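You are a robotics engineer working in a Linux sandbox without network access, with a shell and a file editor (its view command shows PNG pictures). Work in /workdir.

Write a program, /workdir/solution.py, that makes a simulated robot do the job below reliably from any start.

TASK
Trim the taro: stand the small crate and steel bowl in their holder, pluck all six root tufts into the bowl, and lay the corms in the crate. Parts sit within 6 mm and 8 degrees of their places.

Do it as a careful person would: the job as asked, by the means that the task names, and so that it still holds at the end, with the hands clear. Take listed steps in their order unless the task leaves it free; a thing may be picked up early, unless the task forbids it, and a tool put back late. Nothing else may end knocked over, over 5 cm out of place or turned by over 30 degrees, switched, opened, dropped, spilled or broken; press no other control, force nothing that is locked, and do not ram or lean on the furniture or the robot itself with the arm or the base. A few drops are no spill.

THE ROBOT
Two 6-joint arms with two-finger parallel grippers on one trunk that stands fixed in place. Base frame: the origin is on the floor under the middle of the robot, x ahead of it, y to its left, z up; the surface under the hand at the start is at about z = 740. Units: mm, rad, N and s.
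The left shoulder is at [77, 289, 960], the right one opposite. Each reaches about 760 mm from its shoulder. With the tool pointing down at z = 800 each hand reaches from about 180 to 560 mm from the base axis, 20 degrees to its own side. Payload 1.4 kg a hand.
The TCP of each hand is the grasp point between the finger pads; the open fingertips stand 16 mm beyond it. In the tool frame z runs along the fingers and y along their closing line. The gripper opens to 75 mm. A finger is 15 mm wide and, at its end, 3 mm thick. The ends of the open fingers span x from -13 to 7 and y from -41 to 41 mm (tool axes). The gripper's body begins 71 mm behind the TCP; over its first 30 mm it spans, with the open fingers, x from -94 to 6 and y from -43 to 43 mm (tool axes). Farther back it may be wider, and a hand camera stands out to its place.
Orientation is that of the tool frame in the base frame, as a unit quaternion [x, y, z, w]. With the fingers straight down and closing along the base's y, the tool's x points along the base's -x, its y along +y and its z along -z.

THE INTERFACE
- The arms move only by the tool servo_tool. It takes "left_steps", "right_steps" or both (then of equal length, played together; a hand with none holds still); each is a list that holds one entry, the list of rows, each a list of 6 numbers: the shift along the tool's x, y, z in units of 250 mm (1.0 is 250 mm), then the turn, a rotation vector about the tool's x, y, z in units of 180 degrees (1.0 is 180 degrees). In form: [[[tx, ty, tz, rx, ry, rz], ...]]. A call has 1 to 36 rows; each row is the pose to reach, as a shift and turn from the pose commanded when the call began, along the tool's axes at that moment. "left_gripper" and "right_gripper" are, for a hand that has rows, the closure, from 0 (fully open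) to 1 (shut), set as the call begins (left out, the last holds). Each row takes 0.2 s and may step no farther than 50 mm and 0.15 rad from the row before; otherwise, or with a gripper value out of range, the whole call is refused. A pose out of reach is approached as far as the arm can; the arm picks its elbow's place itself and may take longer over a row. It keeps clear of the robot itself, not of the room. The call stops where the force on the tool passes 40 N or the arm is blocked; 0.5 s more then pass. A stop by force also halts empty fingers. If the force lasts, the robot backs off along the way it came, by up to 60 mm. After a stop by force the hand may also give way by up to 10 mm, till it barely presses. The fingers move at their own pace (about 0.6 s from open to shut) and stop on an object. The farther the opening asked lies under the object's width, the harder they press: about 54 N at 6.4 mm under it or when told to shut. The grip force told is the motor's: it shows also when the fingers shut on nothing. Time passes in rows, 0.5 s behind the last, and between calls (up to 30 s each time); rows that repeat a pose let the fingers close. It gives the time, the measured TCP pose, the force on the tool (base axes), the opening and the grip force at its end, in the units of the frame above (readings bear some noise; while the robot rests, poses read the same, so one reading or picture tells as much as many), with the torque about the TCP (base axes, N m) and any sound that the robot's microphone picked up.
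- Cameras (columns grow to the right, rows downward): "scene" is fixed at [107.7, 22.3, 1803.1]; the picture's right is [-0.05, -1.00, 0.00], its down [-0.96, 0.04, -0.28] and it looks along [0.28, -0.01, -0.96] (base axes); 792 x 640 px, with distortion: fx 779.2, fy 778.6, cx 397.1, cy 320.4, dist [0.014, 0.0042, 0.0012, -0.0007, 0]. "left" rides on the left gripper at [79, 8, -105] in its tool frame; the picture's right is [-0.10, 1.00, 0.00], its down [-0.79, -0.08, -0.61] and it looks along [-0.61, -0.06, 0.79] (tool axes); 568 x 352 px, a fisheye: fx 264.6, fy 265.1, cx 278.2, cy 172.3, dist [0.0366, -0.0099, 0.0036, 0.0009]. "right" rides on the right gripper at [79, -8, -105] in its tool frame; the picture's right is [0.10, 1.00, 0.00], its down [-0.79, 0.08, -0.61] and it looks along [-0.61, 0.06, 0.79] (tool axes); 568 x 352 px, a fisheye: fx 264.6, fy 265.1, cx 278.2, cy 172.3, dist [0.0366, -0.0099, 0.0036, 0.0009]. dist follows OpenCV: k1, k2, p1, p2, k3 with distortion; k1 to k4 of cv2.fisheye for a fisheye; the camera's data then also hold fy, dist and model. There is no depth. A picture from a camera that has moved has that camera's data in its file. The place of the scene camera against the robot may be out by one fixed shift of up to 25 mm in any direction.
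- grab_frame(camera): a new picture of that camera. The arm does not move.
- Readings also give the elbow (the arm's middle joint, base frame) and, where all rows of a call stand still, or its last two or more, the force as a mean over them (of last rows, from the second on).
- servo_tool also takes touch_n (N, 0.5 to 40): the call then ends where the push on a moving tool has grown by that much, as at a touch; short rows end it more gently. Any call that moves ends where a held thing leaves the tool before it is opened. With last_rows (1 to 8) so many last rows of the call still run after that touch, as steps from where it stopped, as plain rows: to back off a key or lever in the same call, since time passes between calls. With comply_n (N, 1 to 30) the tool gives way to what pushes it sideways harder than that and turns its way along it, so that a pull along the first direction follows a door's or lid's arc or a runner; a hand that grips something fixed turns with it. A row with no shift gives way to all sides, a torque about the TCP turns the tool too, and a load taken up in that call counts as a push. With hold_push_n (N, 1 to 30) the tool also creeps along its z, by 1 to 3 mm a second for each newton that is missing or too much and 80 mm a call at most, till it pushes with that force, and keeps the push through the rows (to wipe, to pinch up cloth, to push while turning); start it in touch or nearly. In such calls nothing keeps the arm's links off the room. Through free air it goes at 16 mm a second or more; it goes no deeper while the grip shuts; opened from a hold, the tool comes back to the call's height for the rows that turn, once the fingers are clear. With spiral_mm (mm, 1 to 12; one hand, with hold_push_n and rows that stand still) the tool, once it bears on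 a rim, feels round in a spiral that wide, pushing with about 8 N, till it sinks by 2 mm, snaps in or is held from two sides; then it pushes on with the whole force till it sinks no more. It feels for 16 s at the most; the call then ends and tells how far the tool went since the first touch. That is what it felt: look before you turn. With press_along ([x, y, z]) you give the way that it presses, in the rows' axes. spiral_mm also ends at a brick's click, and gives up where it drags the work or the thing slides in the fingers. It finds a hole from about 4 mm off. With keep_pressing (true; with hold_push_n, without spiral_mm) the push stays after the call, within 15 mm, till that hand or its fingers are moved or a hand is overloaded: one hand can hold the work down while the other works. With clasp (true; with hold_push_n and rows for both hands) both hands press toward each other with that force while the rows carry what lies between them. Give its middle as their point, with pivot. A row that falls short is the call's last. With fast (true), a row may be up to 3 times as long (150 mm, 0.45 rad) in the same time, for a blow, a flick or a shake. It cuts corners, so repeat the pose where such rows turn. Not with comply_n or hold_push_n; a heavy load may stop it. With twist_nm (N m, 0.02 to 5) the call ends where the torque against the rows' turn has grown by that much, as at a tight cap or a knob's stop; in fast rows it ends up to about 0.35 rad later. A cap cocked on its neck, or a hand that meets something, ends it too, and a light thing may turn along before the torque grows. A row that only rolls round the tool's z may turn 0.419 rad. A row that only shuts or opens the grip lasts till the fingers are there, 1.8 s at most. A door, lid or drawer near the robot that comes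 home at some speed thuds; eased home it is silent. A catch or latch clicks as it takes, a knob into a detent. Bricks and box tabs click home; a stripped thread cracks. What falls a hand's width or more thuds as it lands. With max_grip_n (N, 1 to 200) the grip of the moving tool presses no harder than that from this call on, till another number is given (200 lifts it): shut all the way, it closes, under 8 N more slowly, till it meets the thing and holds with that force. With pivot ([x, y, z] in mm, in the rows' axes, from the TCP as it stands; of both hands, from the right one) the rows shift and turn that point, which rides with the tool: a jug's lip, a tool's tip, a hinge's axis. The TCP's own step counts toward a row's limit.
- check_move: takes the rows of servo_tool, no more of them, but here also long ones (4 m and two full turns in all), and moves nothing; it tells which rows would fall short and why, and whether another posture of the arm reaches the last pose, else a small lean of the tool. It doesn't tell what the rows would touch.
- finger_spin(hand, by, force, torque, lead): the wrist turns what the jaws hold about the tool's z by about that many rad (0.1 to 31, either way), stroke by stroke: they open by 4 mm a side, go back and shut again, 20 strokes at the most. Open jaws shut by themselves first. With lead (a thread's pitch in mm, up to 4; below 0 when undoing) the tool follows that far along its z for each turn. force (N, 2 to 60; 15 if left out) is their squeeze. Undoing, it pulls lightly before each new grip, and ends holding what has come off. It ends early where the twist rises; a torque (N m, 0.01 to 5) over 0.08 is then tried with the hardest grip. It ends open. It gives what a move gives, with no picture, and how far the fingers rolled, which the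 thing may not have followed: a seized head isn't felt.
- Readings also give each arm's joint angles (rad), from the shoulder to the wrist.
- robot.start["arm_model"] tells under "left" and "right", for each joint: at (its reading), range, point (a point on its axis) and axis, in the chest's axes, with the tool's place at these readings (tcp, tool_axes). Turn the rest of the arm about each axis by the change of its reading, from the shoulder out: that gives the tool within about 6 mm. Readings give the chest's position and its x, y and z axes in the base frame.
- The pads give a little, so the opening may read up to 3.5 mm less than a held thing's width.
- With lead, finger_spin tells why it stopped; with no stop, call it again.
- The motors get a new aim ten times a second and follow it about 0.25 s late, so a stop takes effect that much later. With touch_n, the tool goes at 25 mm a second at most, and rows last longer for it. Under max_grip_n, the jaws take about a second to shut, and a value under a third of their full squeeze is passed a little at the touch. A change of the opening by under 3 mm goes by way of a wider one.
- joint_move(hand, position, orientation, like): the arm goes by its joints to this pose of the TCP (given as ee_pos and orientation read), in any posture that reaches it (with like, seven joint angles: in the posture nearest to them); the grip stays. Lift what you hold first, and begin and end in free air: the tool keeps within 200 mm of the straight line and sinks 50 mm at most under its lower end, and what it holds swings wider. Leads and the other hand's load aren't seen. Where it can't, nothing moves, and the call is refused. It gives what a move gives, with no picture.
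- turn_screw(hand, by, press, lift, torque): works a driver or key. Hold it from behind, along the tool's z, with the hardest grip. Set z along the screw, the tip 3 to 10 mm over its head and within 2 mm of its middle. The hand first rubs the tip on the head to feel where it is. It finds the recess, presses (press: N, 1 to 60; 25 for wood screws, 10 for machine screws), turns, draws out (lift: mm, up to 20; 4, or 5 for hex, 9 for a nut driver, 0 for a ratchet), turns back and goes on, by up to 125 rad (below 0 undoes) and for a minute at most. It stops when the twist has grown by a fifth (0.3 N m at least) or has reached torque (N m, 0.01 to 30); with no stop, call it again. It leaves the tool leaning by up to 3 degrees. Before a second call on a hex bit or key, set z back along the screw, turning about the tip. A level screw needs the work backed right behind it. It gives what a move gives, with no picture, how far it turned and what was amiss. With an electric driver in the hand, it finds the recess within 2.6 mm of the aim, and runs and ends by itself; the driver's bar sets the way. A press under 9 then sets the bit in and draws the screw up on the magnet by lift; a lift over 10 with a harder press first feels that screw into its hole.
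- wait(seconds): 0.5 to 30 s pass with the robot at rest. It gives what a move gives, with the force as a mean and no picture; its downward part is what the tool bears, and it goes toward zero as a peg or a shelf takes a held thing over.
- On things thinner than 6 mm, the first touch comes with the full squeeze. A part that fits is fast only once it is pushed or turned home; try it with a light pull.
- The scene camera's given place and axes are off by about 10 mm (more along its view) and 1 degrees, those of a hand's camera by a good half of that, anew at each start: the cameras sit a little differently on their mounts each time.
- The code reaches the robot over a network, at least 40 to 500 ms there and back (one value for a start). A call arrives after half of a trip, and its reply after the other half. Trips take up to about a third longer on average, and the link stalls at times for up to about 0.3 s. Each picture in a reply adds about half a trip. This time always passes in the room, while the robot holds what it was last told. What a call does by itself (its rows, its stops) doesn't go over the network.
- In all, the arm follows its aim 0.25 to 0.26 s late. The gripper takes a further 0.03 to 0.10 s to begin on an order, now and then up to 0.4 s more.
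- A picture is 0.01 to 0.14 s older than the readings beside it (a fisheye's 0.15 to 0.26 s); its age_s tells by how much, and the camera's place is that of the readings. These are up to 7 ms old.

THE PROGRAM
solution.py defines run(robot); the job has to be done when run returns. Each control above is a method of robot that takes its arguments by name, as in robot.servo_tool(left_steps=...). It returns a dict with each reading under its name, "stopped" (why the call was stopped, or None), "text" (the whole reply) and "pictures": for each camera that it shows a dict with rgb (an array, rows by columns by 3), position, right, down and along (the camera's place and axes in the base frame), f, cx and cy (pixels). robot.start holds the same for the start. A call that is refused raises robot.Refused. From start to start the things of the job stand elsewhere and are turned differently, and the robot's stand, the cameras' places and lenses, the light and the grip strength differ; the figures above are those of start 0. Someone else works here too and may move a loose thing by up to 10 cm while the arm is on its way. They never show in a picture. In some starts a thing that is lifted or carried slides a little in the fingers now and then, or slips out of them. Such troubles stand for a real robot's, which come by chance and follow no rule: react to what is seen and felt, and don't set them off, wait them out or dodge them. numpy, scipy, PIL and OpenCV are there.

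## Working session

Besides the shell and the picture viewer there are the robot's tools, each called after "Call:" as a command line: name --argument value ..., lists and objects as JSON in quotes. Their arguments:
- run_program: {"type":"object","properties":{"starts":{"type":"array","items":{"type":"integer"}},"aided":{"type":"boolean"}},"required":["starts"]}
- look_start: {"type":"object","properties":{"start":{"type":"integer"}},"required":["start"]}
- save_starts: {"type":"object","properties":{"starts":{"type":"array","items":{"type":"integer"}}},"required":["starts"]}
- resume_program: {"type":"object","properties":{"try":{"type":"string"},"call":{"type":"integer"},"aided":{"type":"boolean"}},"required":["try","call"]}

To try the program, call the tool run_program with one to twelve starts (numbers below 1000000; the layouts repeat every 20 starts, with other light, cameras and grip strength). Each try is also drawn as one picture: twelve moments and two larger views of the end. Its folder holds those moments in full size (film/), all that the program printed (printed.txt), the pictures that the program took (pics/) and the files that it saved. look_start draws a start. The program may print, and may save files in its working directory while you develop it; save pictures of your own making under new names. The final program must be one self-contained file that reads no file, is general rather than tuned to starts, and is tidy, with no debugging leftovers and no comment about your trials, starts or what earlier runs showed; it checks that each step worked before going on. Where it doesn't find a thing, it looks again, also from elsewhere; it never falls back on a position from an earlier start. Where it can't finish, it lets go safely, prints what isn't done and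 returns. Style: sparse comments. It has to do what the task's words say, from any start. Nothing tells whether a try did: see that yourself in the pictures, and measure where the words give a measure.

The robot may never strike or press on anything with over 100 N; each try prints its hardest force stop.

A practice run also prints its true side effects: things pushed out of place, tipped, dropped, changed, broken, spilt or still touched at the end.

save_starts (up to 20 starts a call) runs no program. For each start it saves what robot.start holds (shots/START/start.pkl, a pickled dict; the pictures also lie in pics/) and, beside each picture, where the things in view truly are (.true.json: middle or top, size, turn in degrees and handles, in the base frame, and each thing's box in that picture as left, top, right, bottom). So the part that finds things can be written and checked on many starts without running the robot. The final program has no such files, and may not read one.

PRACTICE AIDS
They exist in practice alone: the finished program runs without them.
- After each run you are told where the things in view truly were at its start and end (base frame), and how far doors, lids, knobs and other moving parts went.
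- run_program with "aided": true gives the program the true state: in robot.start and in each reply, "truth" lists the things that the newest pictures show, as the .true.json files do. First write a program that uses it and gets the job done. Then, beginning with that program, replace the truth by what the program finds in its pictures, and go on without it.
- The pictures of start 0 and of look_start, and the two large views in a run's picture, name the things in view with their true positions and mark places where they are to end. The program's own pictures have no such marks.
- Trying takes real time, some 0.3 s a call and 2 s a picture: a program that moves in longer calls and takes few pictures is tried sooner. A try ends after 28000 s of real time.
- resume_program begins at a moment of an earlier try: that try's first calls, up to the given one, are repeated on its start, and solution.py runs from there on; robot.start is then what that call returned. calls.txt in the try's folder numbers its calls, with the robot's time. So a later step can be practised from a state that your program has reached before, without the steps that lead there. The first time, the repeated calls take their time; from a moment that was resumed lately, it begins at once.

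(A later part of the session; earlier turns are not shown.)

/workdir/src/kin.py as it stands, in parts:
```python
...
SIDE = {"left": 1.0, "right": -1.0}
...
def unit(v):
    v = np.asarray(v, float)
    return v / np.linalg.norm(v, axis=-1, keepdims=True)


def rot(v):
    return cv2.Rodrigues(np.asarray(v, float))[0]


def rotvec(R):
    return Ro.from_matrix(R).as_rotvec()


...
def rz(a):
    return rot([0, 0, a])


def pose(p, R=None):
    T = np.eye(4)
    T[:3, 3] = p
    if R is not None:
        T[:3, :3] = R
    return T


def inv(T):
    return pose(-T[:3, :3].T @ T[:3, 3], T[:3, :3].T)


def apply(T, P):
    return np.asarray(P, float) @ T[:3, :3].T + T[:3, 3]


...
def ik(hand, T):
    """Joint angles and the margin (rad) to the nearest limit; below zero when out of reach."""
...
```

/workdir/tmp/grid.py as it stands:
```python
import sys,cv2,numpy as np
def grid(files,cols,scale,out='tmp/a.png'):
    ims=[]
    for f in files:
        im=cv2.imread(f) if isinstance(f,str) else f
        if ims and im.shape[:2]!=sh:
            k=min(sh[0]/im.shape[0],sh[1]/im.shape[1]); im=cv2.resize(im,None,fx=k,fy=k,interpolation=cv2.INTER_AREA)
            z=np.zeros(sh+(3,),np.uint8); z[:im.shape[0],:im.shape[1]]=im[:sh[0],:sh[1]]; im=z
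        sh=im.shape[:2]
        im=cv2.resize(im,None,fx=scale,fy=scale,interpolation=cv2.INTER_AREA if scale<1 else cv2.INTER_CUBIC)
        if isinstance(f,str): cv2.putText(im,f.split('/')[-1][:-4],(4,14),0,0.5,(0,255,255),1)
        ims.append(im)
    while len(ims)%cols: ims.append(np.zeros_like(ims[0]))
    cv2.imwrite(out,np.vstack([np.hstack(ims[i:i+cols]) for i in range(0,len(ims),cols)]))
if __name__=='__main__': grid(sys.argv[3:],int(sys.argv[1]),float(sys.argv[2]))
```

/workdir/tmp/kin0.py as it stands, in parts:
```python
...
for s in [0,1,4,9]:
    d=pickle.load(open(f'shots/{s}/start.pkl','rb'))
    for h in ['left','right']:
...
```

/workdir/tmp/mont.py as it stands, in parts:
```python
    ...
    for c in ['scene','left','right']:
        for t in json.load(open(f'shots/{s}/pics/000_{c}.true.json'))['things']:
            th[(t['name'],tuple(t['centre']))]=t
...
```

View /workdir/tmp/a.png

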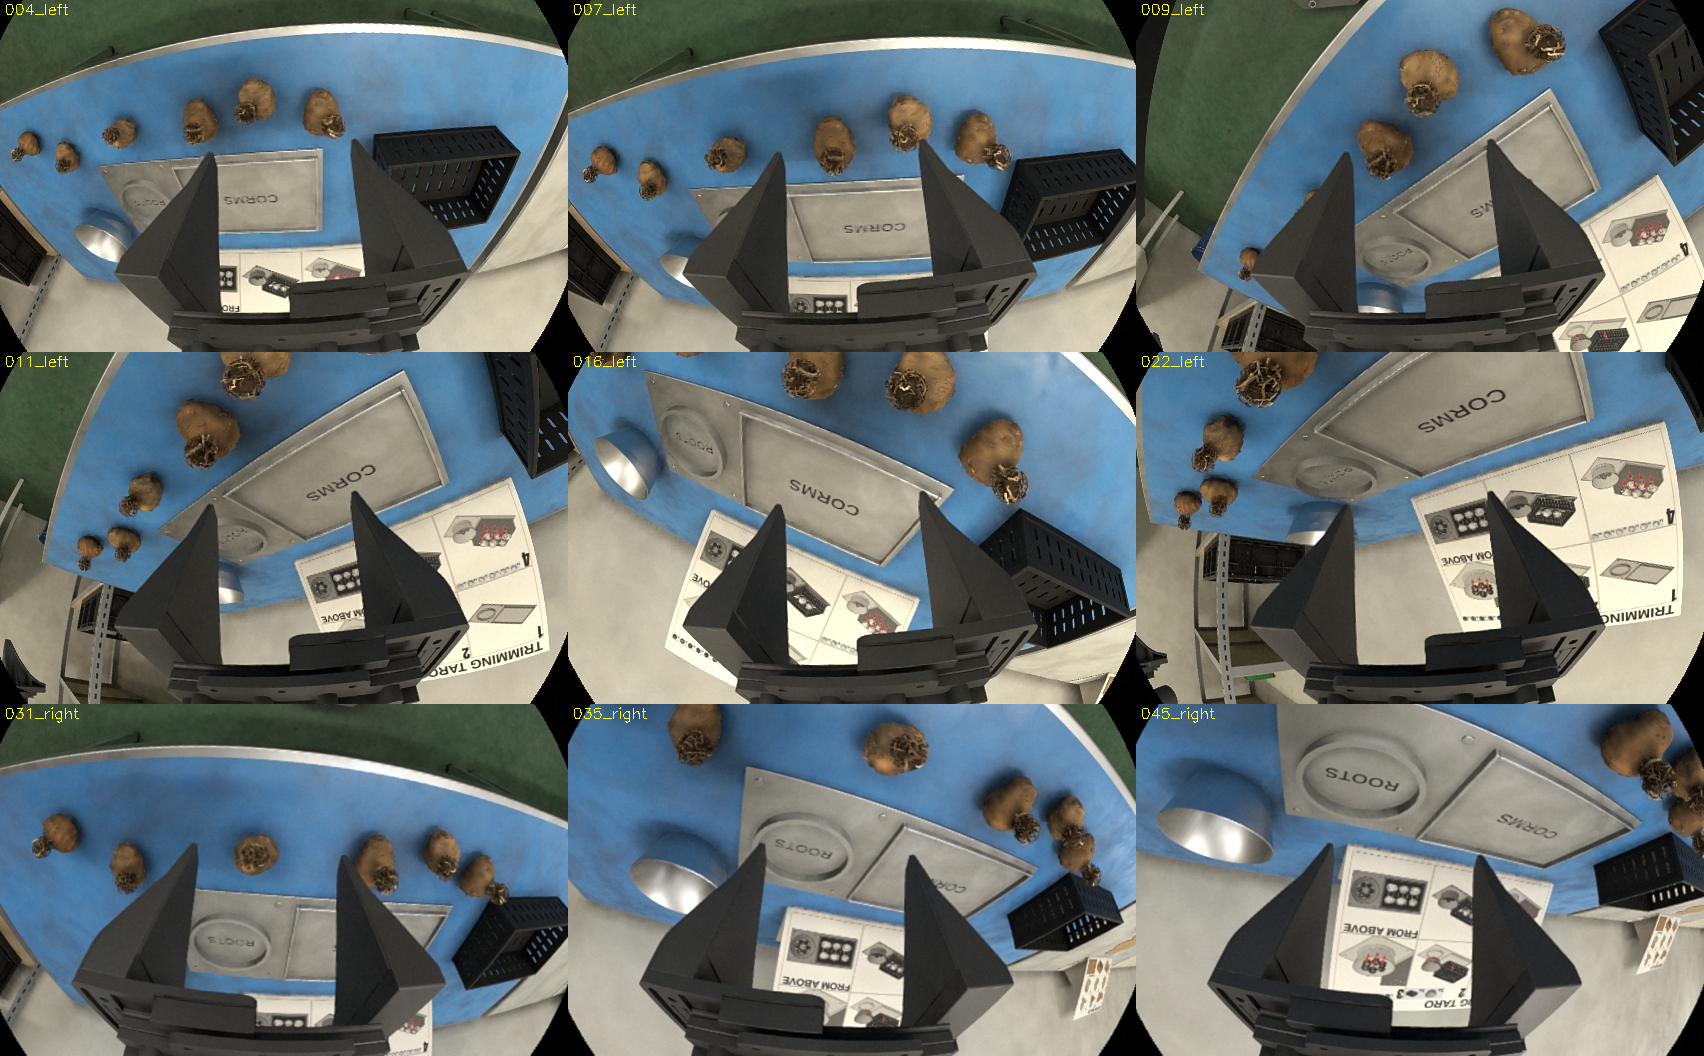

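```bash
cd /workdir; cat > src/cam.py <<'E'
class View:
    """A picture with its lens and the pose of its camera."""

    def __init__(self, pic):
        self.rgb = np.ascontiguousarray(pic["rgb"])
        self.h, self.w = self.rgb.shape[:2]
        self.f = np.array([pic["f"], pic.get("fy", pic["f"])], float)
        self.c = np.array([pic["cx"], pic["cy"]], float)
        self.k = np.r_[np.asarray(pic.get("dist", []), float), np.zeros(5)][:5]
        self.fisheye = pic.get("model") == "fisheye"
        U, _, V = np.linalg.svd(np.column_stack([pic["right"], pic["down"], pic["along"]]))
        self.T = pose(pic["position"], U @ V)

    def pixels(self, P):
        """Pixels of points given in the camera's frame."""
        k = self.k
        if self.fisheye:
            r = np.hypot(P[..., 0], P[..., 1]) + 1e-9
            t = np.arctan2(r, P[..., 2])
            s = np.minimum(t * t, 2.0)
            d = t * (1 + s * (k[0] + s * (k[1] + s * (k[2] + s * k[3]))))
            return P[..., :2] * (d / r)[..., None] * self.f + self.c
        z = np.maximum(P[..., 2], 1.0)
        x, y = P[..., 0] / z, P[..., 1] / z
        s = np.minimum(x * x + y * y, 2.0)
        g = 1 + s * (k[0] + s * (k[1] + s * k[4]))
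        u = x * g + 2 * k[2] * x * y + k[3] * (s + 2 * x * x)
        v = y * g + k[2] * (s + 2 * y * y) + 2 * k[3] * x * y
        return np.stack([u, v], -1) * self.f + self.c

    def project(self, P, T=None):
        T = self.T if T is None else T
        return self.pixels((np.asarray(P, float) - T[:3, 3]) @ T[:3, :3])

    def directions(self, uv):
        """Unit rays through pixels, in the camera's frame."""
        want = (np.asarray(uv, float) - self.c) / self.f
        m = want.copy()
        for _ in range(6):
            if self.fisheye:
                t = np.linalg.norm(m, axis=-1, keepdims=True) + 1e-9
                d = np.concatenate([m * np.sin(t) / t, np.cos(t)], -1)
            else:
                d = np.concatenate([m, np.ones_like(m[..., :1])], -1)
            m = m + want - (self.pixels(d * 100) - self.c) / self.f
        return unit(d)

    def rays(self, uv):
        return self.directions(uv) @ self.T[:3, :3].T

    def on_plane(self, uv, z):
        d = self.rays(uv)
        return self.T[:3, 3] + d * ((z - self.T[2, 3]) / np.minimum(d[..., 2], -1e-3))[..., None]
E
cat > tmp/base.py <<'E'
import pickle,sys,json
exec(open('/workdir/src/kin.py').read()); exec(open('/workdir/src/cam.py').read())
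sys.path.insert(0,'/workdir/tmp')
from grid import grid
np.set_printoptions(precision=2,suppress=True,linewidth=200)
E
cat > tmp/t.py <<'E'
exec(open('tmp/base.py').read())
from scipy.optimize import least_squares
log=pickle.load(open('runs/003_start1/log.pkl','rb'))
last=None
ims=[]
for tag,cmd,rep in log:
    if 'time' in rep: last=rep
    if not tag.startswith('look'): continue
    c=tag.split()[1]
    v=View(rep['pictures'][c])
    tr=rep['truth']
    if c=='scene': print(type(tr), str(tr)[:600]); continue
    th=tr[c] if isinstance(tr,dict) else tr
    th=th['things'] if isinstance(th,dict) else th
    if len(ims)<2:
        im=v.rgb[:,:,::-1].copy()
        for t in th:
            b=t['box'] if 'box' in t else None
            if b: cv2.rectangle(im,tuple(b[:2]),tuple(b[2:]),(255,0,255),1)
            cv2.circle(im,tuple(np.round(v.project(t['centre'])).astype(int).tolist()),2,(0,255,255),-1)
        ims.append(im)
grid(ims,1,2)
E
python3 tmp/t.py
```

```text
<class 'list'> [{'name': 'small crate', 'centre': [526.0, 324.0, 777.0], 'size': [220.0, 160.0, 75.0], 'yaw': 93.0, 'tilt': 0, 'foot_top_z': [740.0, 815.0]}, {'name': 'steel bowl', 'centre': [644.0, -346.0, 771.0], 'size': [144.0, 140.0, 63.0], 'yaw': -33.0, 'tilt': 0, 'foot_top_z': [740.0, 803.0]}, {'name': 'taro corm', 'centre': [404.0, 132.0, 761.0], 'size': [61.0, 49.0, 46.0], 'yaw': -3.0, 'tilt': 22, 'foot_top_z': [728.0, 795.0]}, {'name': 'root tuft', 'centre': [403.0, 143.0, 796.0], 'size': [26.0, 26.0, 27.0], 'yaw': -3.0, 'tilt': 22, 'foot_top_z': [778.0, 815.0]}, {'name': 'taro corm', 'centre': [377
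```

View /workdir/tmp/a.png

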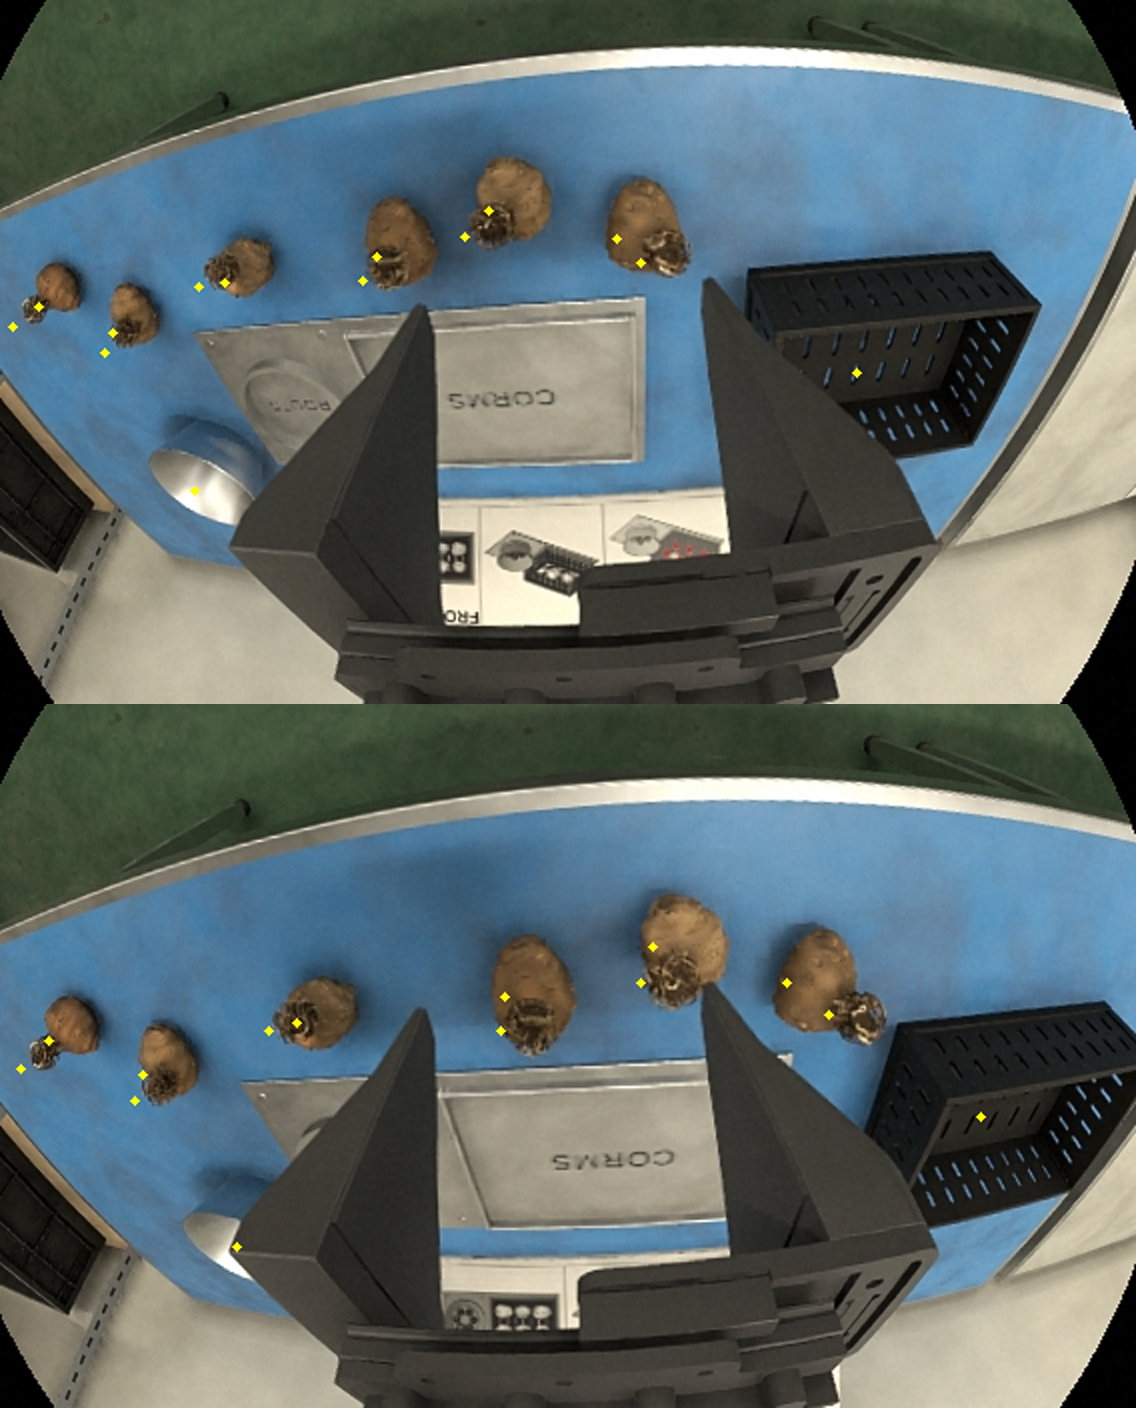

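```bash
cd /workdir; cat > tmp/t.py <<'E'
exec(open('tmp/base.py').read())
from scipy.optimize import least_squares
def fitcam(s,c):
    d=pickle.load(open(f'shots/{s}/start.pkl','rb')); v=View(d['pictures'][c])
    th=json.load(open(f'shots/{s}/pics/000_{c}.true.json'))['things']
    th=[t for t in th if t['name']!='leaflet']
    def res(x):
        T=v.T@pose(x[:3],rot(x[3:])); r=[]
        for t in th:
            b=np.array(t['box'],float)
            if t['name']=='small crate':
                P=np.array([[a,b_,c_] for a in(-.5,.5) for b_ in(-.5,.5) for c_ in(-.5,.5)])*t['size']@rz(np.radians(t['yaw'])).T+t['centre']
                u=v.project(P,T); r+=list(np.r_[u.min(0),u.max(0)]-b)
            elif t['name']=='root tuft':
                r+=list(v.project(t['centre'],T)-(b[:2]+b[2:])/2)
            elif t['name']=='taro corm':
                r+=list(0.5*(v.project(t['centre'],T)-(b[:2]+b[2:])/2))
        return np.r_[r,x[:3]/20,x[3:]/0.05]
    o=least_squares(res,np.zeros(6),loss='soft_l1',f_scale=1)
    v.T=v.T@pose(o.x[:3],rot(o.x[3:]))
    c2=[t['centre'] for t in th if t['name']=='taro corm' and t['size'][0]==65]
    return v,o.x,np.median(np.abs(o.fun)),c2
if __name__=='__main__':
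  ims=[]
  for s in range(20):
    v,x,e,c2=fitcam(s,'scene'); print(s,x[:3],np.degrees(x[3:]),round(e,2),c2)
    if s in (7,16,13,4):
        ox,oy=c2[0][0]-350,c2[0][1]+28
        X,Y=np.meshgrid(np.arange(620,330,-.5),np.arange(180,-330,-.5),indexing='ij')
        u=v.project(np.dstack([X+ox,Y+oy,X*0+743])).astype(np.float32)
        im=cv2.remap(v.rgb[:,:,::-1],u[...,0],u[...,1],cv2.INTER_CUBIC).copy()
        for x in range(350,620,50): cv2.line(im,(0,(620-x)*2),(12,(620-x)*2),(0,255,255)); cv2.putText(im,str(x),(14,(620-x)*2+4),0,.4,(0,255,255))
        for y in range(-300,180,50): cv2.line(im,((180-y)*2,0),((180-y)*2,12),(0,255,255)); cv2.putText(im,str(y),((180-y)*2-10,24),0,.4,(0,255,255))
        ims.append(im)
  grid(ims,2,.9)
E
python3 tmp/t.py; cp tmp/t.py tmp/fitcam.py
```

```text
0 [ 5.06 -7.39  1.45] [-0.4   0.08 -0.14] 0.24 [[350.0, -28.0, 759.0]]Traceback (most recent call last):
  File "/workdir/tmp/t.py", line 26, in <module>
    v,x,e,c2=fitcam(s,'scene'); print(s,x[:3],np.degrees(x[3:]),round(e,2),c2)
             ~~~~~~^^^^^^^^^^^
  File "/workdir/tmp/t.py", line 19, in fitcam
    o=least_squares(res,np.zeros(6),loss='soft_l1',f_scale=1)
    return func(*args, **kwargs)
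    vector_fun = VectorFunction(
        fun_wrapped,
    ...<6 lines>...
        workers=workers
    )
    self._update_fun()
    ~~~~~~~~~~~~~~~~^^
    self.f = self.fun_wrapped(xp_copy(self.x))
             ~~~~~~~~~~~~~~~~^^^^^^^^^^^^^^^^^
    return np.atleast_1d(self.fun(x))
                         ~~~~~~~~^^^
    return self.f(x, *self.args, **self.kwargs)
           ~~~~~~^^^^^^^^^^^^^^^^^^^^^^^^^^^^^^
  File "/workdir/tmp/t.py", line 10, in res
    b=np.array(t['box'],float)
               ~^^^^^^^
KeyError: 'box'
```

View /workdir/tmp/a.png

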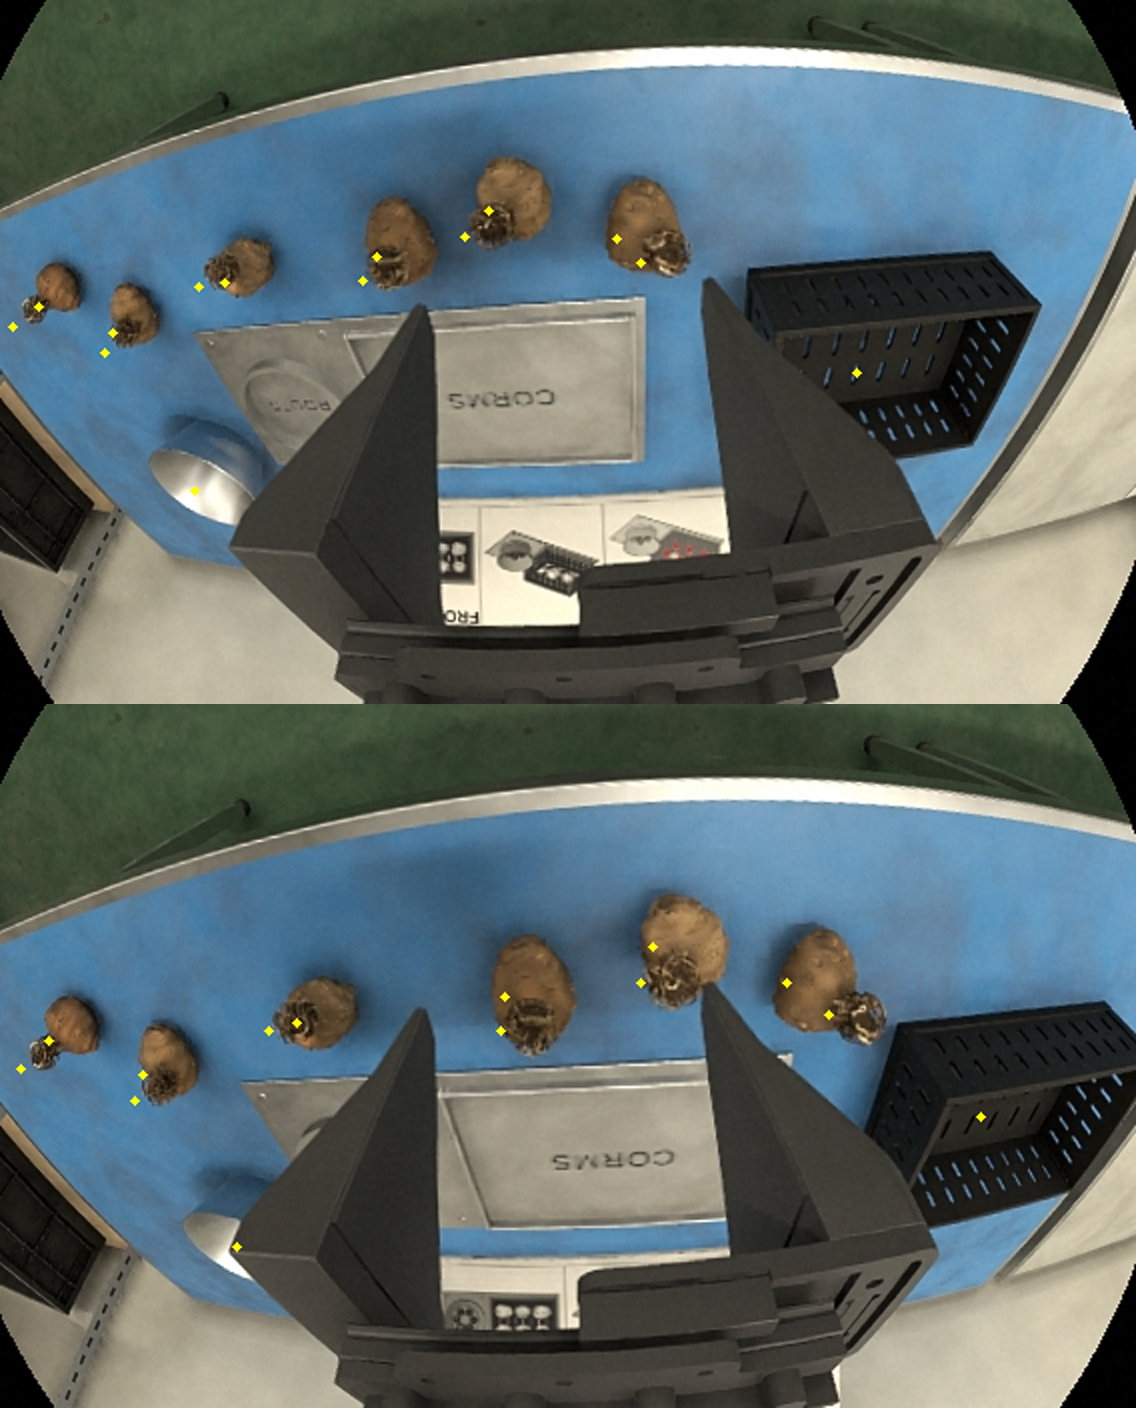

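```bash
cd /workdir; rm tmp/a.png; sed -i "s/th=\[t for t in th if t\['name'\]!='leaflet'\]/al=th; th=[t for t in th if t['name']!='leaflet' and 'box' in t and 0<t['box'][0] and 0<t['box'][1] and t['box'][2]<v.w-1 and t['box'][3]<v.h-1]/; s/c2=\[t\['centre'\] for t in th/c2=[t['centre'] for t in al/" tmp/fitcam.py; python3 tmp/fitcam.py; grep -h -o '{"name": "leaflet[^}]*}' shots/*/pics/*scene.true.json
```

```text
0 [ 5.06 -7.39  1.45] [-0.4   0.08 -0.14] 0.24 [[350.0, -28.0, 759.0]]
1 [  5.61   3.71 -26.93] [-1.26  0.04 -0.45] 0.32 [[400.0, -28.0, 759.0]]
2 [ -5.87   1.71 -17.75] [ 0.96 -0.83 -0.93] 0.46 [[350.0, 22.0, 759.0]]
3 [  0.86   0.08 -10.53] [-0.17  0.06  0.  ] 0.13 [[300.0, -28.0, 759.0]]
4 [-9.93 -1.58 14.22] [0.16 0.37 0.41] 0.16 [[450.0, -78.0, 759.0]]
5 [ -2.91 -11.23  -8.57] [-0.55 -0.08 -1.1 ] 0.25 [[450.0, -28.0, 759.0]]
6 [  4.25  -4.3  -20.39] [ 0.1  -0.47 -0.37] 0.24 [[350.0, -128.0, 759.0]]
7 [-9.05 -9.74 -6.33] [0.37 1.14 0.69] 0.31 [[400.0, -78.0, 759.0]]
8 [ -5.69  -5.99 -15.35] [0.68 1.44 0.27] 0.23 [[450.0, -28.0, 759.0]]
9 [  7.66   6.06 -13.51] [0.48 0.24 0.58] 0.3 [[250.0, 72.0, 759.0]]
10 [ 4.43 -1.68 -4.97] [-0.66 -0.55  0.73] 0.21 [[450.0, -28.0, 759.0]]
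11 [ 5.96 -6.59 -9.46] [ 1.07  0.   -0.5 ] 0.29 [[300.0, -128.0, 759.0]]
12 [ 7.99  1.1  -6.96] [-1.04  0.33  0.17] 0.28 [[400.0, -28.0, 759.0]]
13 [  5.58  -7.7  -25.96] [-1.41 -0.73 -0.39] 0.28 [[350.0, -28.0, 759.0]]
14 [ -8.74  -0.13 -19.33] [-0.29  0.72  0.38] 0.24 [[400.0, -28.0, 759.0]]
15 [ -4.23  -4.93 -13.75] [0.99 0.27 0.6 ] 0.24 [[300.0, -28.0, 759.0]]
16 [-4.88  1.08 -2.7 ] [-0.3   0.56  0.13] 0.2 [[400.0, 72.0, 759.0]]
17 [  5.8   -7.88 -28.62] [ 0.38 -0.88  0.39] 0.26 [[450.0, -28.0, 759.0]]
18 [-11.35   2.24  -8.05] [ 1.44  0.41 -0.6 ] 0.45 [[350.0, -128.0, 759.0]]
19 [-7.26 -4.42 -8.7 ] [-1.15 -0.49 -0.21] 0.21 [[450.0, -78.0, 759.0]]
{"name": "leaflet", "centre": [710.0, -89.0, 873.0], "size": [420.0, 193.0, 265.0], "yaw": -103.0, "tilt": 0, "foot_top_z": [740.0, 1005.0], "box": [178, 16, 513, 239]}
{"name": "leaflet", "centre": [713.0, -186.0, 873.0], "size": [420.0, 193.0, 265.0], "yaw": -85.0, "tilt": 0, "foot_top_z": [740.0, 1005.0], "box": [294, 0, 548, 233]}
{"name": "leaflet", "centre": [732.0, 12.0, 873.0], "size": [420.0, 193.0, 265.0], "yaw": -90.0, "tilt": 0, "foot_top_z": [740.0, 1005.0], "box": [195, 0, 478, 207]}
{"name": "leaflet", "centre": [728.0, -149.0, 873.0], "size": [420.0, 193.0, 265.0], "yaw": -85.0, "tilt": 0, "foot_top_z": [740.0, 1005.0], "box": [160, -3, 467, 299]}
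{"name": "leaflet", "centre": [656.0, 122.0, 873.0], "size": [420.0, 193.0, 265.0], "yaw": -98.0, "tilt": 0, "foot_top_z": [740.0, 1005.0], "box": [378, 0, 670, 297]}
```

View /workdir/tmp/a.png

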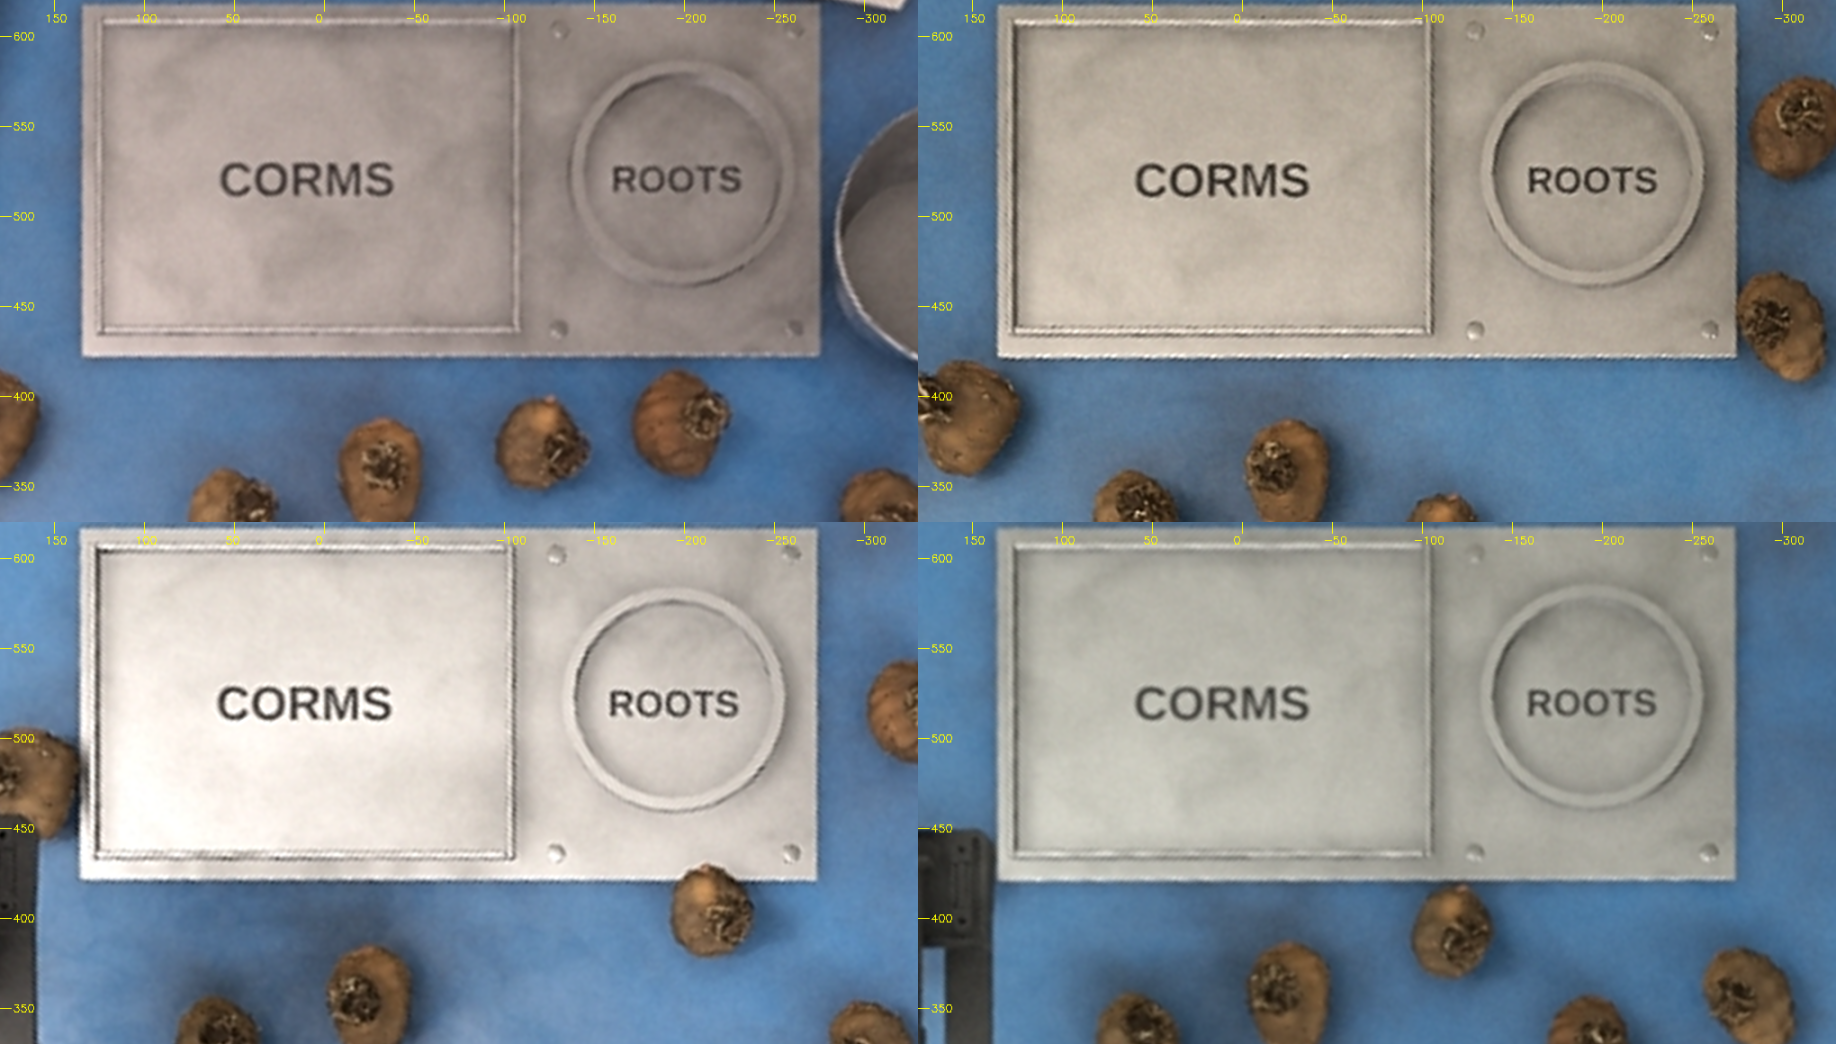

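```bash
cd /workdir; cat > tmp/t.py <<'E'
__name__='x'
exec(open('tmp/fitcam.py').read())
for c in ['left','right']:
  for s in range(20):
    d=pickle.load(open(f'shots/{s}/start.pkl','rb')); v0=View(d['pictures'][c])
    th=json.load(open(f'shots/{s}/pics/000_{c}.true.json'))['things']
    v,x,e,c2=fitcam(s,c)
    T=pose(d[c+'_ee_pos'],Ro.from_quat(d[c+'_orientation']).as_matrix())
    E=inv(T)@v.T@inv(v0.T)@T
    print(c,s,len(th),'cam dp',v.T[:3,3]-v0.T[:3,3],'tool dp',E[:3,3],'rot(tool)',np.degrees(rotvec(E[:3,:3])),round(e,2),'q0',d[c+'_joint angles'][0], d['pictures'][c]['f'])
E
python3 tmp/t.py
```

```text
left 0 14 cam dp [ 4.92 -5.55  0.34] tool dp [-4.55 -1.47  0.28] rot(tool) [-2.    0.23 -0.26] 0.29 q0 0.565 264.6
left 1 14 cam dp [-2.73  4.31 -5.98] tool dp [-2.1   3.15  2.13] rot(tool) [-0.03 -2.75  0.82] 0.28 q0 -0.538 264.6
left 2 14 cam dp [-16.63  -0.19   0.1 ] tool dp [13.26 -3.65 -3.11] rot(tool) [ 2.56 -1.78 -0.85] 0.3 q0 0.501 264.6
left 3 15 cam dp [-21.53   5.65  -0.23] tool dp [12.49  6.03 -7.21] rot(tool) [-2.38 -5.25  2.62] 0.77 q0 0.557 264.6
left 4 14 cam dp [-6.71  1.61 -4.93] tool dp [ 1.18 -0.58  0.45] rot(tool) [-0.96 -3.3   2.77] 0.23 q0 -0.478 264.6
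left 5 14 cam dp [ 2.59  9.23 -4.11] tool dp [-2.18 10.86  4.48] rot(tool) [-3.33 -0.09  3.25] 0.46 q0 0.513 264.6
left 6 15 cam dp [-21.85  -4.68 -14.91] tool dp [ 9.24 -2.56  4.51] rot(tool) [-1.84 -7.24  0.78] 0.5 q0 0.759 264.6
left 7 14 cam dp [-13.93  -9.56   2.38] tool dp [10.24 -2.82 -4.67] rot(tool) [-0.09 -1.74 -4.79] 0.34 q0 0.707 264.6
left 8 14 cam dp [-6.79 -2.07 -7.96] tool dp [ 4.01 -3.49  5.75] rot(tool) [ 2.87 -1.24 -2.75] 0.45 q0 0.564 264.6
left 9 15 cam dp [18.23 13.15 12.78] tool dp [-11.06  10.77  -7.86] rot(tool) [0.96 3.74 0.6 ] 0.8 q0 -0.04 264.6
left 10 14 cam dp [ -0.72   7.33 -10.8 ] tool dp [ 0.48  7.39 10.5 ] rot(tool) [-0.53 -0.22  0.75] 0.47 q0 0.546 264.6
left 11 15 cam dp [ 2.78  7.48 -8.36] tool dp [-4.67  3.62  6.58] rot(tool) [ 1.84 -1.12  0.36] 0.38 q0 0.798 264.6
left 12 14 cam dp [  9.84 -10.17  -4.71] tool dp [ -6.77 -13.59   6.55] rot(tool) [0.38 1.49 1.91] 0.37 q0 -0.572 264.6
left 13 14 cam dp [ 3.11  7.66 -4.23] tool dp [-2.03 11.35  5.06] rot(tool) [-1.69  0.57 -0.36] 0.45 q0 0.525 264.6
left 14 14 cam dp [17.12  4.03  1.12] tool dp [-8.79  5.15  4.76] rot(tool) [-1.05  4.33  0.7 ] 0.24 q0 0.476 264.6
left 15 15 cam dp [ 6.1  -4.98 -0.03] tool dp [-10.54  -3.3   -3.29] rot(tool) [ 0.13 -2.32 -1.33] 0.26 q0 0.527 264.6
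left 16 14 cam dp [12.63  1.57 -2.91] tool dp [-13.55  -0.94   1.9 ] rot(tool) [ 0.59 -0.57  1.07] 0.35 q0 0.239 264.6
left 17 14 cam dp [-2.7   6.49 -3.63] tool dp [-0.42  6.72  1.18] rot(tool) [-3.22 -1.97  3.91] 0.33 q0 0.363 264.6
left 18 14 cam dp [-10.44   6.83 -15.96] tool dp [ 5.35  6.83 11.84] rot(tool) [ 0.08 -2.86 -0.02] 0.44 q0 0.771 264.6
left 19 14 cam dp [-46.56  -5.62 -19.47] tool dp [28.18 -5.4   4.26] rot(tool) [  0.08 -10.51  -0.47] 0.69 q0 0.531 264.6
right 0 14 cam dp [19.19 -0.54 -4.3 ] tool dp [-20.4    5.13   2.74] rot(tool) [-0.67 -0.99 -3.29] 0.35 q0 0.496 264.6
right 1 14 cam dp [ 2.23  4.1  -3.79] tool dp [-1.89  2.69  4.18] rot(tool) [0.29 0.22 0.6 ] 0.28 q0 0.346 264.6
right 2 14 cam dp [13.23 -6.93 10.02] tool dp [-8.25 -6.93 -6.47] rot(tool) [ 0.76  2.59 -1.02] 0.36 q0 0.592 264.6
right 3 15 cam dp [ 7.62 -2.17 -3.12] tool dp [-1.82 -5.53  7.42] rot(tool) [0.76 3.18 1.41] 0.36 q0 0.499 264.6
right 4 14 cam dp [13.9  -5.21 12.07] tool dp [-9.87  0.09 -9.64] rot(tool) [-0.81  1.9  -2.87] 0.61 q0 -0.674 264.6
right 5 14 cam dp [ 12.1  -13.14   3.85] tool dp [-11.92 -13.15  -3.81] rot(tool) [ 0.24  0.08 -0.28] 0.46 q0 0.499 264.6
right 6 15 cam dp [10.12  5.45 -4.65] tool dp [-11.97  11.65   2.63] rot(tool) [ 0.28 -1.51 -4.81] 0.5 q0 0.267 264.6
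right 7 14 cam dp [0.05 3.33 1.5 ] tool dp [ 2.87 10.22 -0.1 ] rot(tool) [ 0.22  1.   -5.39] 0.37 q0 -0.684 264.6
right 8 14 cam dp [ 20.5  -16.08   1.91] tool dp [-22.57  -9.74  -3.95] rot(tool) [-0.81 -1.44 -3.4 ] 0.51 q0 -0.609 264.6
right 9 15 cam dp [-1.61  5.51  8.25] tool dp [ 2.47  1.1  -7.51] rot(tool) [0.31 0.55 2.73] 0.28 q0 -0.272 264.6
right 10 14 cam dp [ 4.45  5.18 -4.97] tool dp [-3.41  5.31  5.68] rot(tool) [-0.8   0.64  1.03] 0.19 q0 -0.541 264.6
right 11 15 cam dp [-11.41  -7.46  -0.96] tool dp [ 6.14 -6.29 -3.17] rot(tool) [-0.79 -2.93  0.19] 0.32 q0 0.051 264.6
right 12 14 cam dp [-1.79 -1.25  8.57] tool dp [ -0.42  -0.56 -10.35] rot(tool) [ 0.83 -1.35 -1.52] 0.35 q0 0.548 264.6
right 13 14 cam dp [ 0.34  4.15 -3.85] tool dp [0.16 6.71 3.95] rot(tool) [-1.35  0.27 -0.03] 0.29 q0 -0.607 264.6
right 14 14 cam dp [ 1.86 -3.89  6.34] tool dp [-0.05 -4.87 -4.96] rot(tool) [ 1.74  0.87 -1.6 ] 0.37 q0 0.55 264.6
right 15 15 cam dp [ 3.51 -7.76  5.82] tool dp [ 3.76 -5.89 -0.88] rot(tool) [-0.15  3.81 -1.17] 0.25 q0 0.286 264.6
right 16 14 cam dp [ 2.53  1.28 -2.24] tool dp [0.8  2.37 4.58] rot(tool) [-0.22  1.77 -0.49] 0.19 q0 -0.38 264.6
right 17 14 cam dp [22.49 -8.52 -0.18] tool dp [-21.94  -4.8    0.35] rot(tool) [-0.65  0.16 -1.74] 0.35 q0 -0.613 264.6
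right 18 14 cam dp [ 8.57 -2.   -1.01] tool dp [-6.36 -6.    2.86] rot(tool) [1.11 1.27 1.41] 0.3 q0 0.127 264.6
right 19 14 cam dp [-3.84  6.34 -0.08] tool dp [ 0.04 -5.42 -2.8 ] rot(tool) [ 2.34 -2.04  5.36] 0.25 q0 -0.723 264.6
```

```bash
cd /workdir; cat > tmp/t.py <<'E'
exec(open('tmp/base.py').read())
log=pickle.load(open('runs/003_start1/log.pkl','rb'))
for h in SIDE:
    prev=None
    for tag,cmd,rep in log:
        if 'time' not in rep: continue
        qc=ik(h,cmd[h])[0]; qm=np.delete(rep[h+'_joint angles'],2)
        if prev is not None and np.abs(qc-prev).max()>1e-4:
            print(h,'dq',(qc-prev),'err mrad',np.round((qm-qc)*1000))
        prev=qc
E
python3 tmp/t.py
```

```text
left dq [-0.22  0.05 -0.05  0.01 -0.01  0.53] err mrad [ 4. -5. 10. -3.  5. -5.]
left dq [ 1.33  0.26 -0.25 -0.01  0.    0.57] err mrad [-0. -3. -3.  4.  0. -2.]
left dq [ 0.2   0.28 -0.19 -0.09  0.    0.2 ] err mrad [ -9. -20.  28.  -1.  -2. -11.]
left dq [-0.1   0.08 -0.06 -0.02  0.   -0.76] err mrad [ 4. -5.  5.  3.  0.  7.]
left dq [-0.06 -0.22  0.35 -0.49  0.   -0.  ] err mrad [  6.  15. -13.   9.   0.   7.]
left dq [ 0.01  0.09 -0.47  0.37  0.    0.  ] err mrad [ -4. -12.  24. -13.  -2.   2.]
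left dq [-0.11 -0.15  0.59 -0.44 -0.03  0.96] err mrad [ 5. 17. -9.  5.  7. -2.]
left dq [ 0.17  0.03 -0.05  0.03  0.06 -1.67] err mrad [-4. 13. -2.  3. -5. 11.]
left dq [-0.11  0.09  0.01 -0.36 -0.03  0.71] err mrad [  5. -16.  -1.  -0.  -4. -10.]
left dq [-0.   -0.19 -0.19  1.    0.    0.57] err mrad [  4.  11.  21. -18.   5.  -3.]
left dq [-1.33 -0.26  0.25  0.01  0.   -0.57] err mrad [ 4. -5.  6. -5.  2.  5.]
right dq [-1.1  -0.2   0.16  0.05  0.01 -0.35] err mrad [  4. -12.   6.  -1.   0.   5.]
right dq [ 1.43  0.38 -0.43  0.05  0.    0.67] err mrad [-4. -9. 10. -6. -4. -2.]
right dq [-0.23 -0.18  0.5  -0.32  0.   -0.23] err mrad [ 11.  16. -11.  11.  -2.  15.]
right dq [-0.14  0.14 -0.11 -0.03  0.   -0.45] err mrad [ 11. -17.  20.   2.   0.  14.]
right dq [-0.03 -0.17  0.23 -0.42  0.    0.  ] err mrad [  8.  13. -15.  16.   2.   3.]
right dq [ 0.03  0.03 -0.37  0.34  0.    0.  ] err mrad [-6. -2.  4. -5.  2.  2.]
right dq [-0.15 -0.09  0.47 -0.38 -0.04  0.94] err mrad [ 6. 12. -6. 10.  7. -4.]
right dq [ 0.2   0.02 -0.04  0.02  0.07 -1.64] err mrad [-5. 11. -6.  7. -4.  3.]
right dq [-0.08  0.1   0.01 -0.38 -0.03  0.7 ] err mrad [  8. -10.  -7.  15.  -4.  -3.]
right dq [ 0.39  0.14 -0.7   1.17  0.    0.67] err mrad [ -5. -20.  24. -13.   9.  -7.]
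right dq [-1.43 -0.38  0.43 -0.05  0.   -0.67] err mrad [ 2. -7.  3. -1.  3.  3.]
```

```bash
cd /workdir; cat > tmp/t.py <<'E'
__name__='x'
exec(open('tmp/fitcam.py').read())
ims=[]
for s,h in [(5,'left'),(2,'right'),(9,'left'),(7,'left'),(17,'left'),(16,'left')]:
    d=pickle.load(open(f'shots/{s}/start.pkl','rb'))
    v,x,e,c2=fitcam(s,'scene')
    T=pose(d[h+'_ee_pos'],Ro.from_quat(d[h+'_orientation']).as_matrix())
    c=v.project(apply(T,[-10,0,-70])); dist=np.linalg.norm(v.T[:3,3]-T[:3,3]); r=150*v.f[0]/dist; k=300/r
    M=np.array([[k,0,300-k*c[0]],[0,k,300-k*c[1]]])
    im=cv2.warpAffine(v.rgb[:,:,::-1],M,(600,600),flags=cv2.INTER_CUBIC)
    im=(255*(im/255.)**0.55).astype(np.uint8)
    def L(a,b,col):
        u=v.project(apply(T,[a,b]))@M[:,:2].T+M[:,2]
        cv2.line(im,tuple(map(int,u[0])),tuple(map(int,u[1])),col,1,cv2.LINE_AA)
    for z in(-71,-101):
        C=[[-94,-43,z],[6,-43,z],[6,43,z],[-94,43,z]]
        for i in range(4): L(C[i],C[(i+1)%4],(0,255,0))
    for y in(-39,39): L([-13,y,16],[7,y,16],(0,0,255)); L([0,y,0],[0,y,16],(0,0,255))
    L([79,8,-105],[60,6,-80],(255,0,255)); L([-44,0,-71],[-44,0,-166],(0,255,255))
    ims.append(im)
grid(ims,3,1)
E
python3 tmp/t.py
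```

```text
(no output)
```

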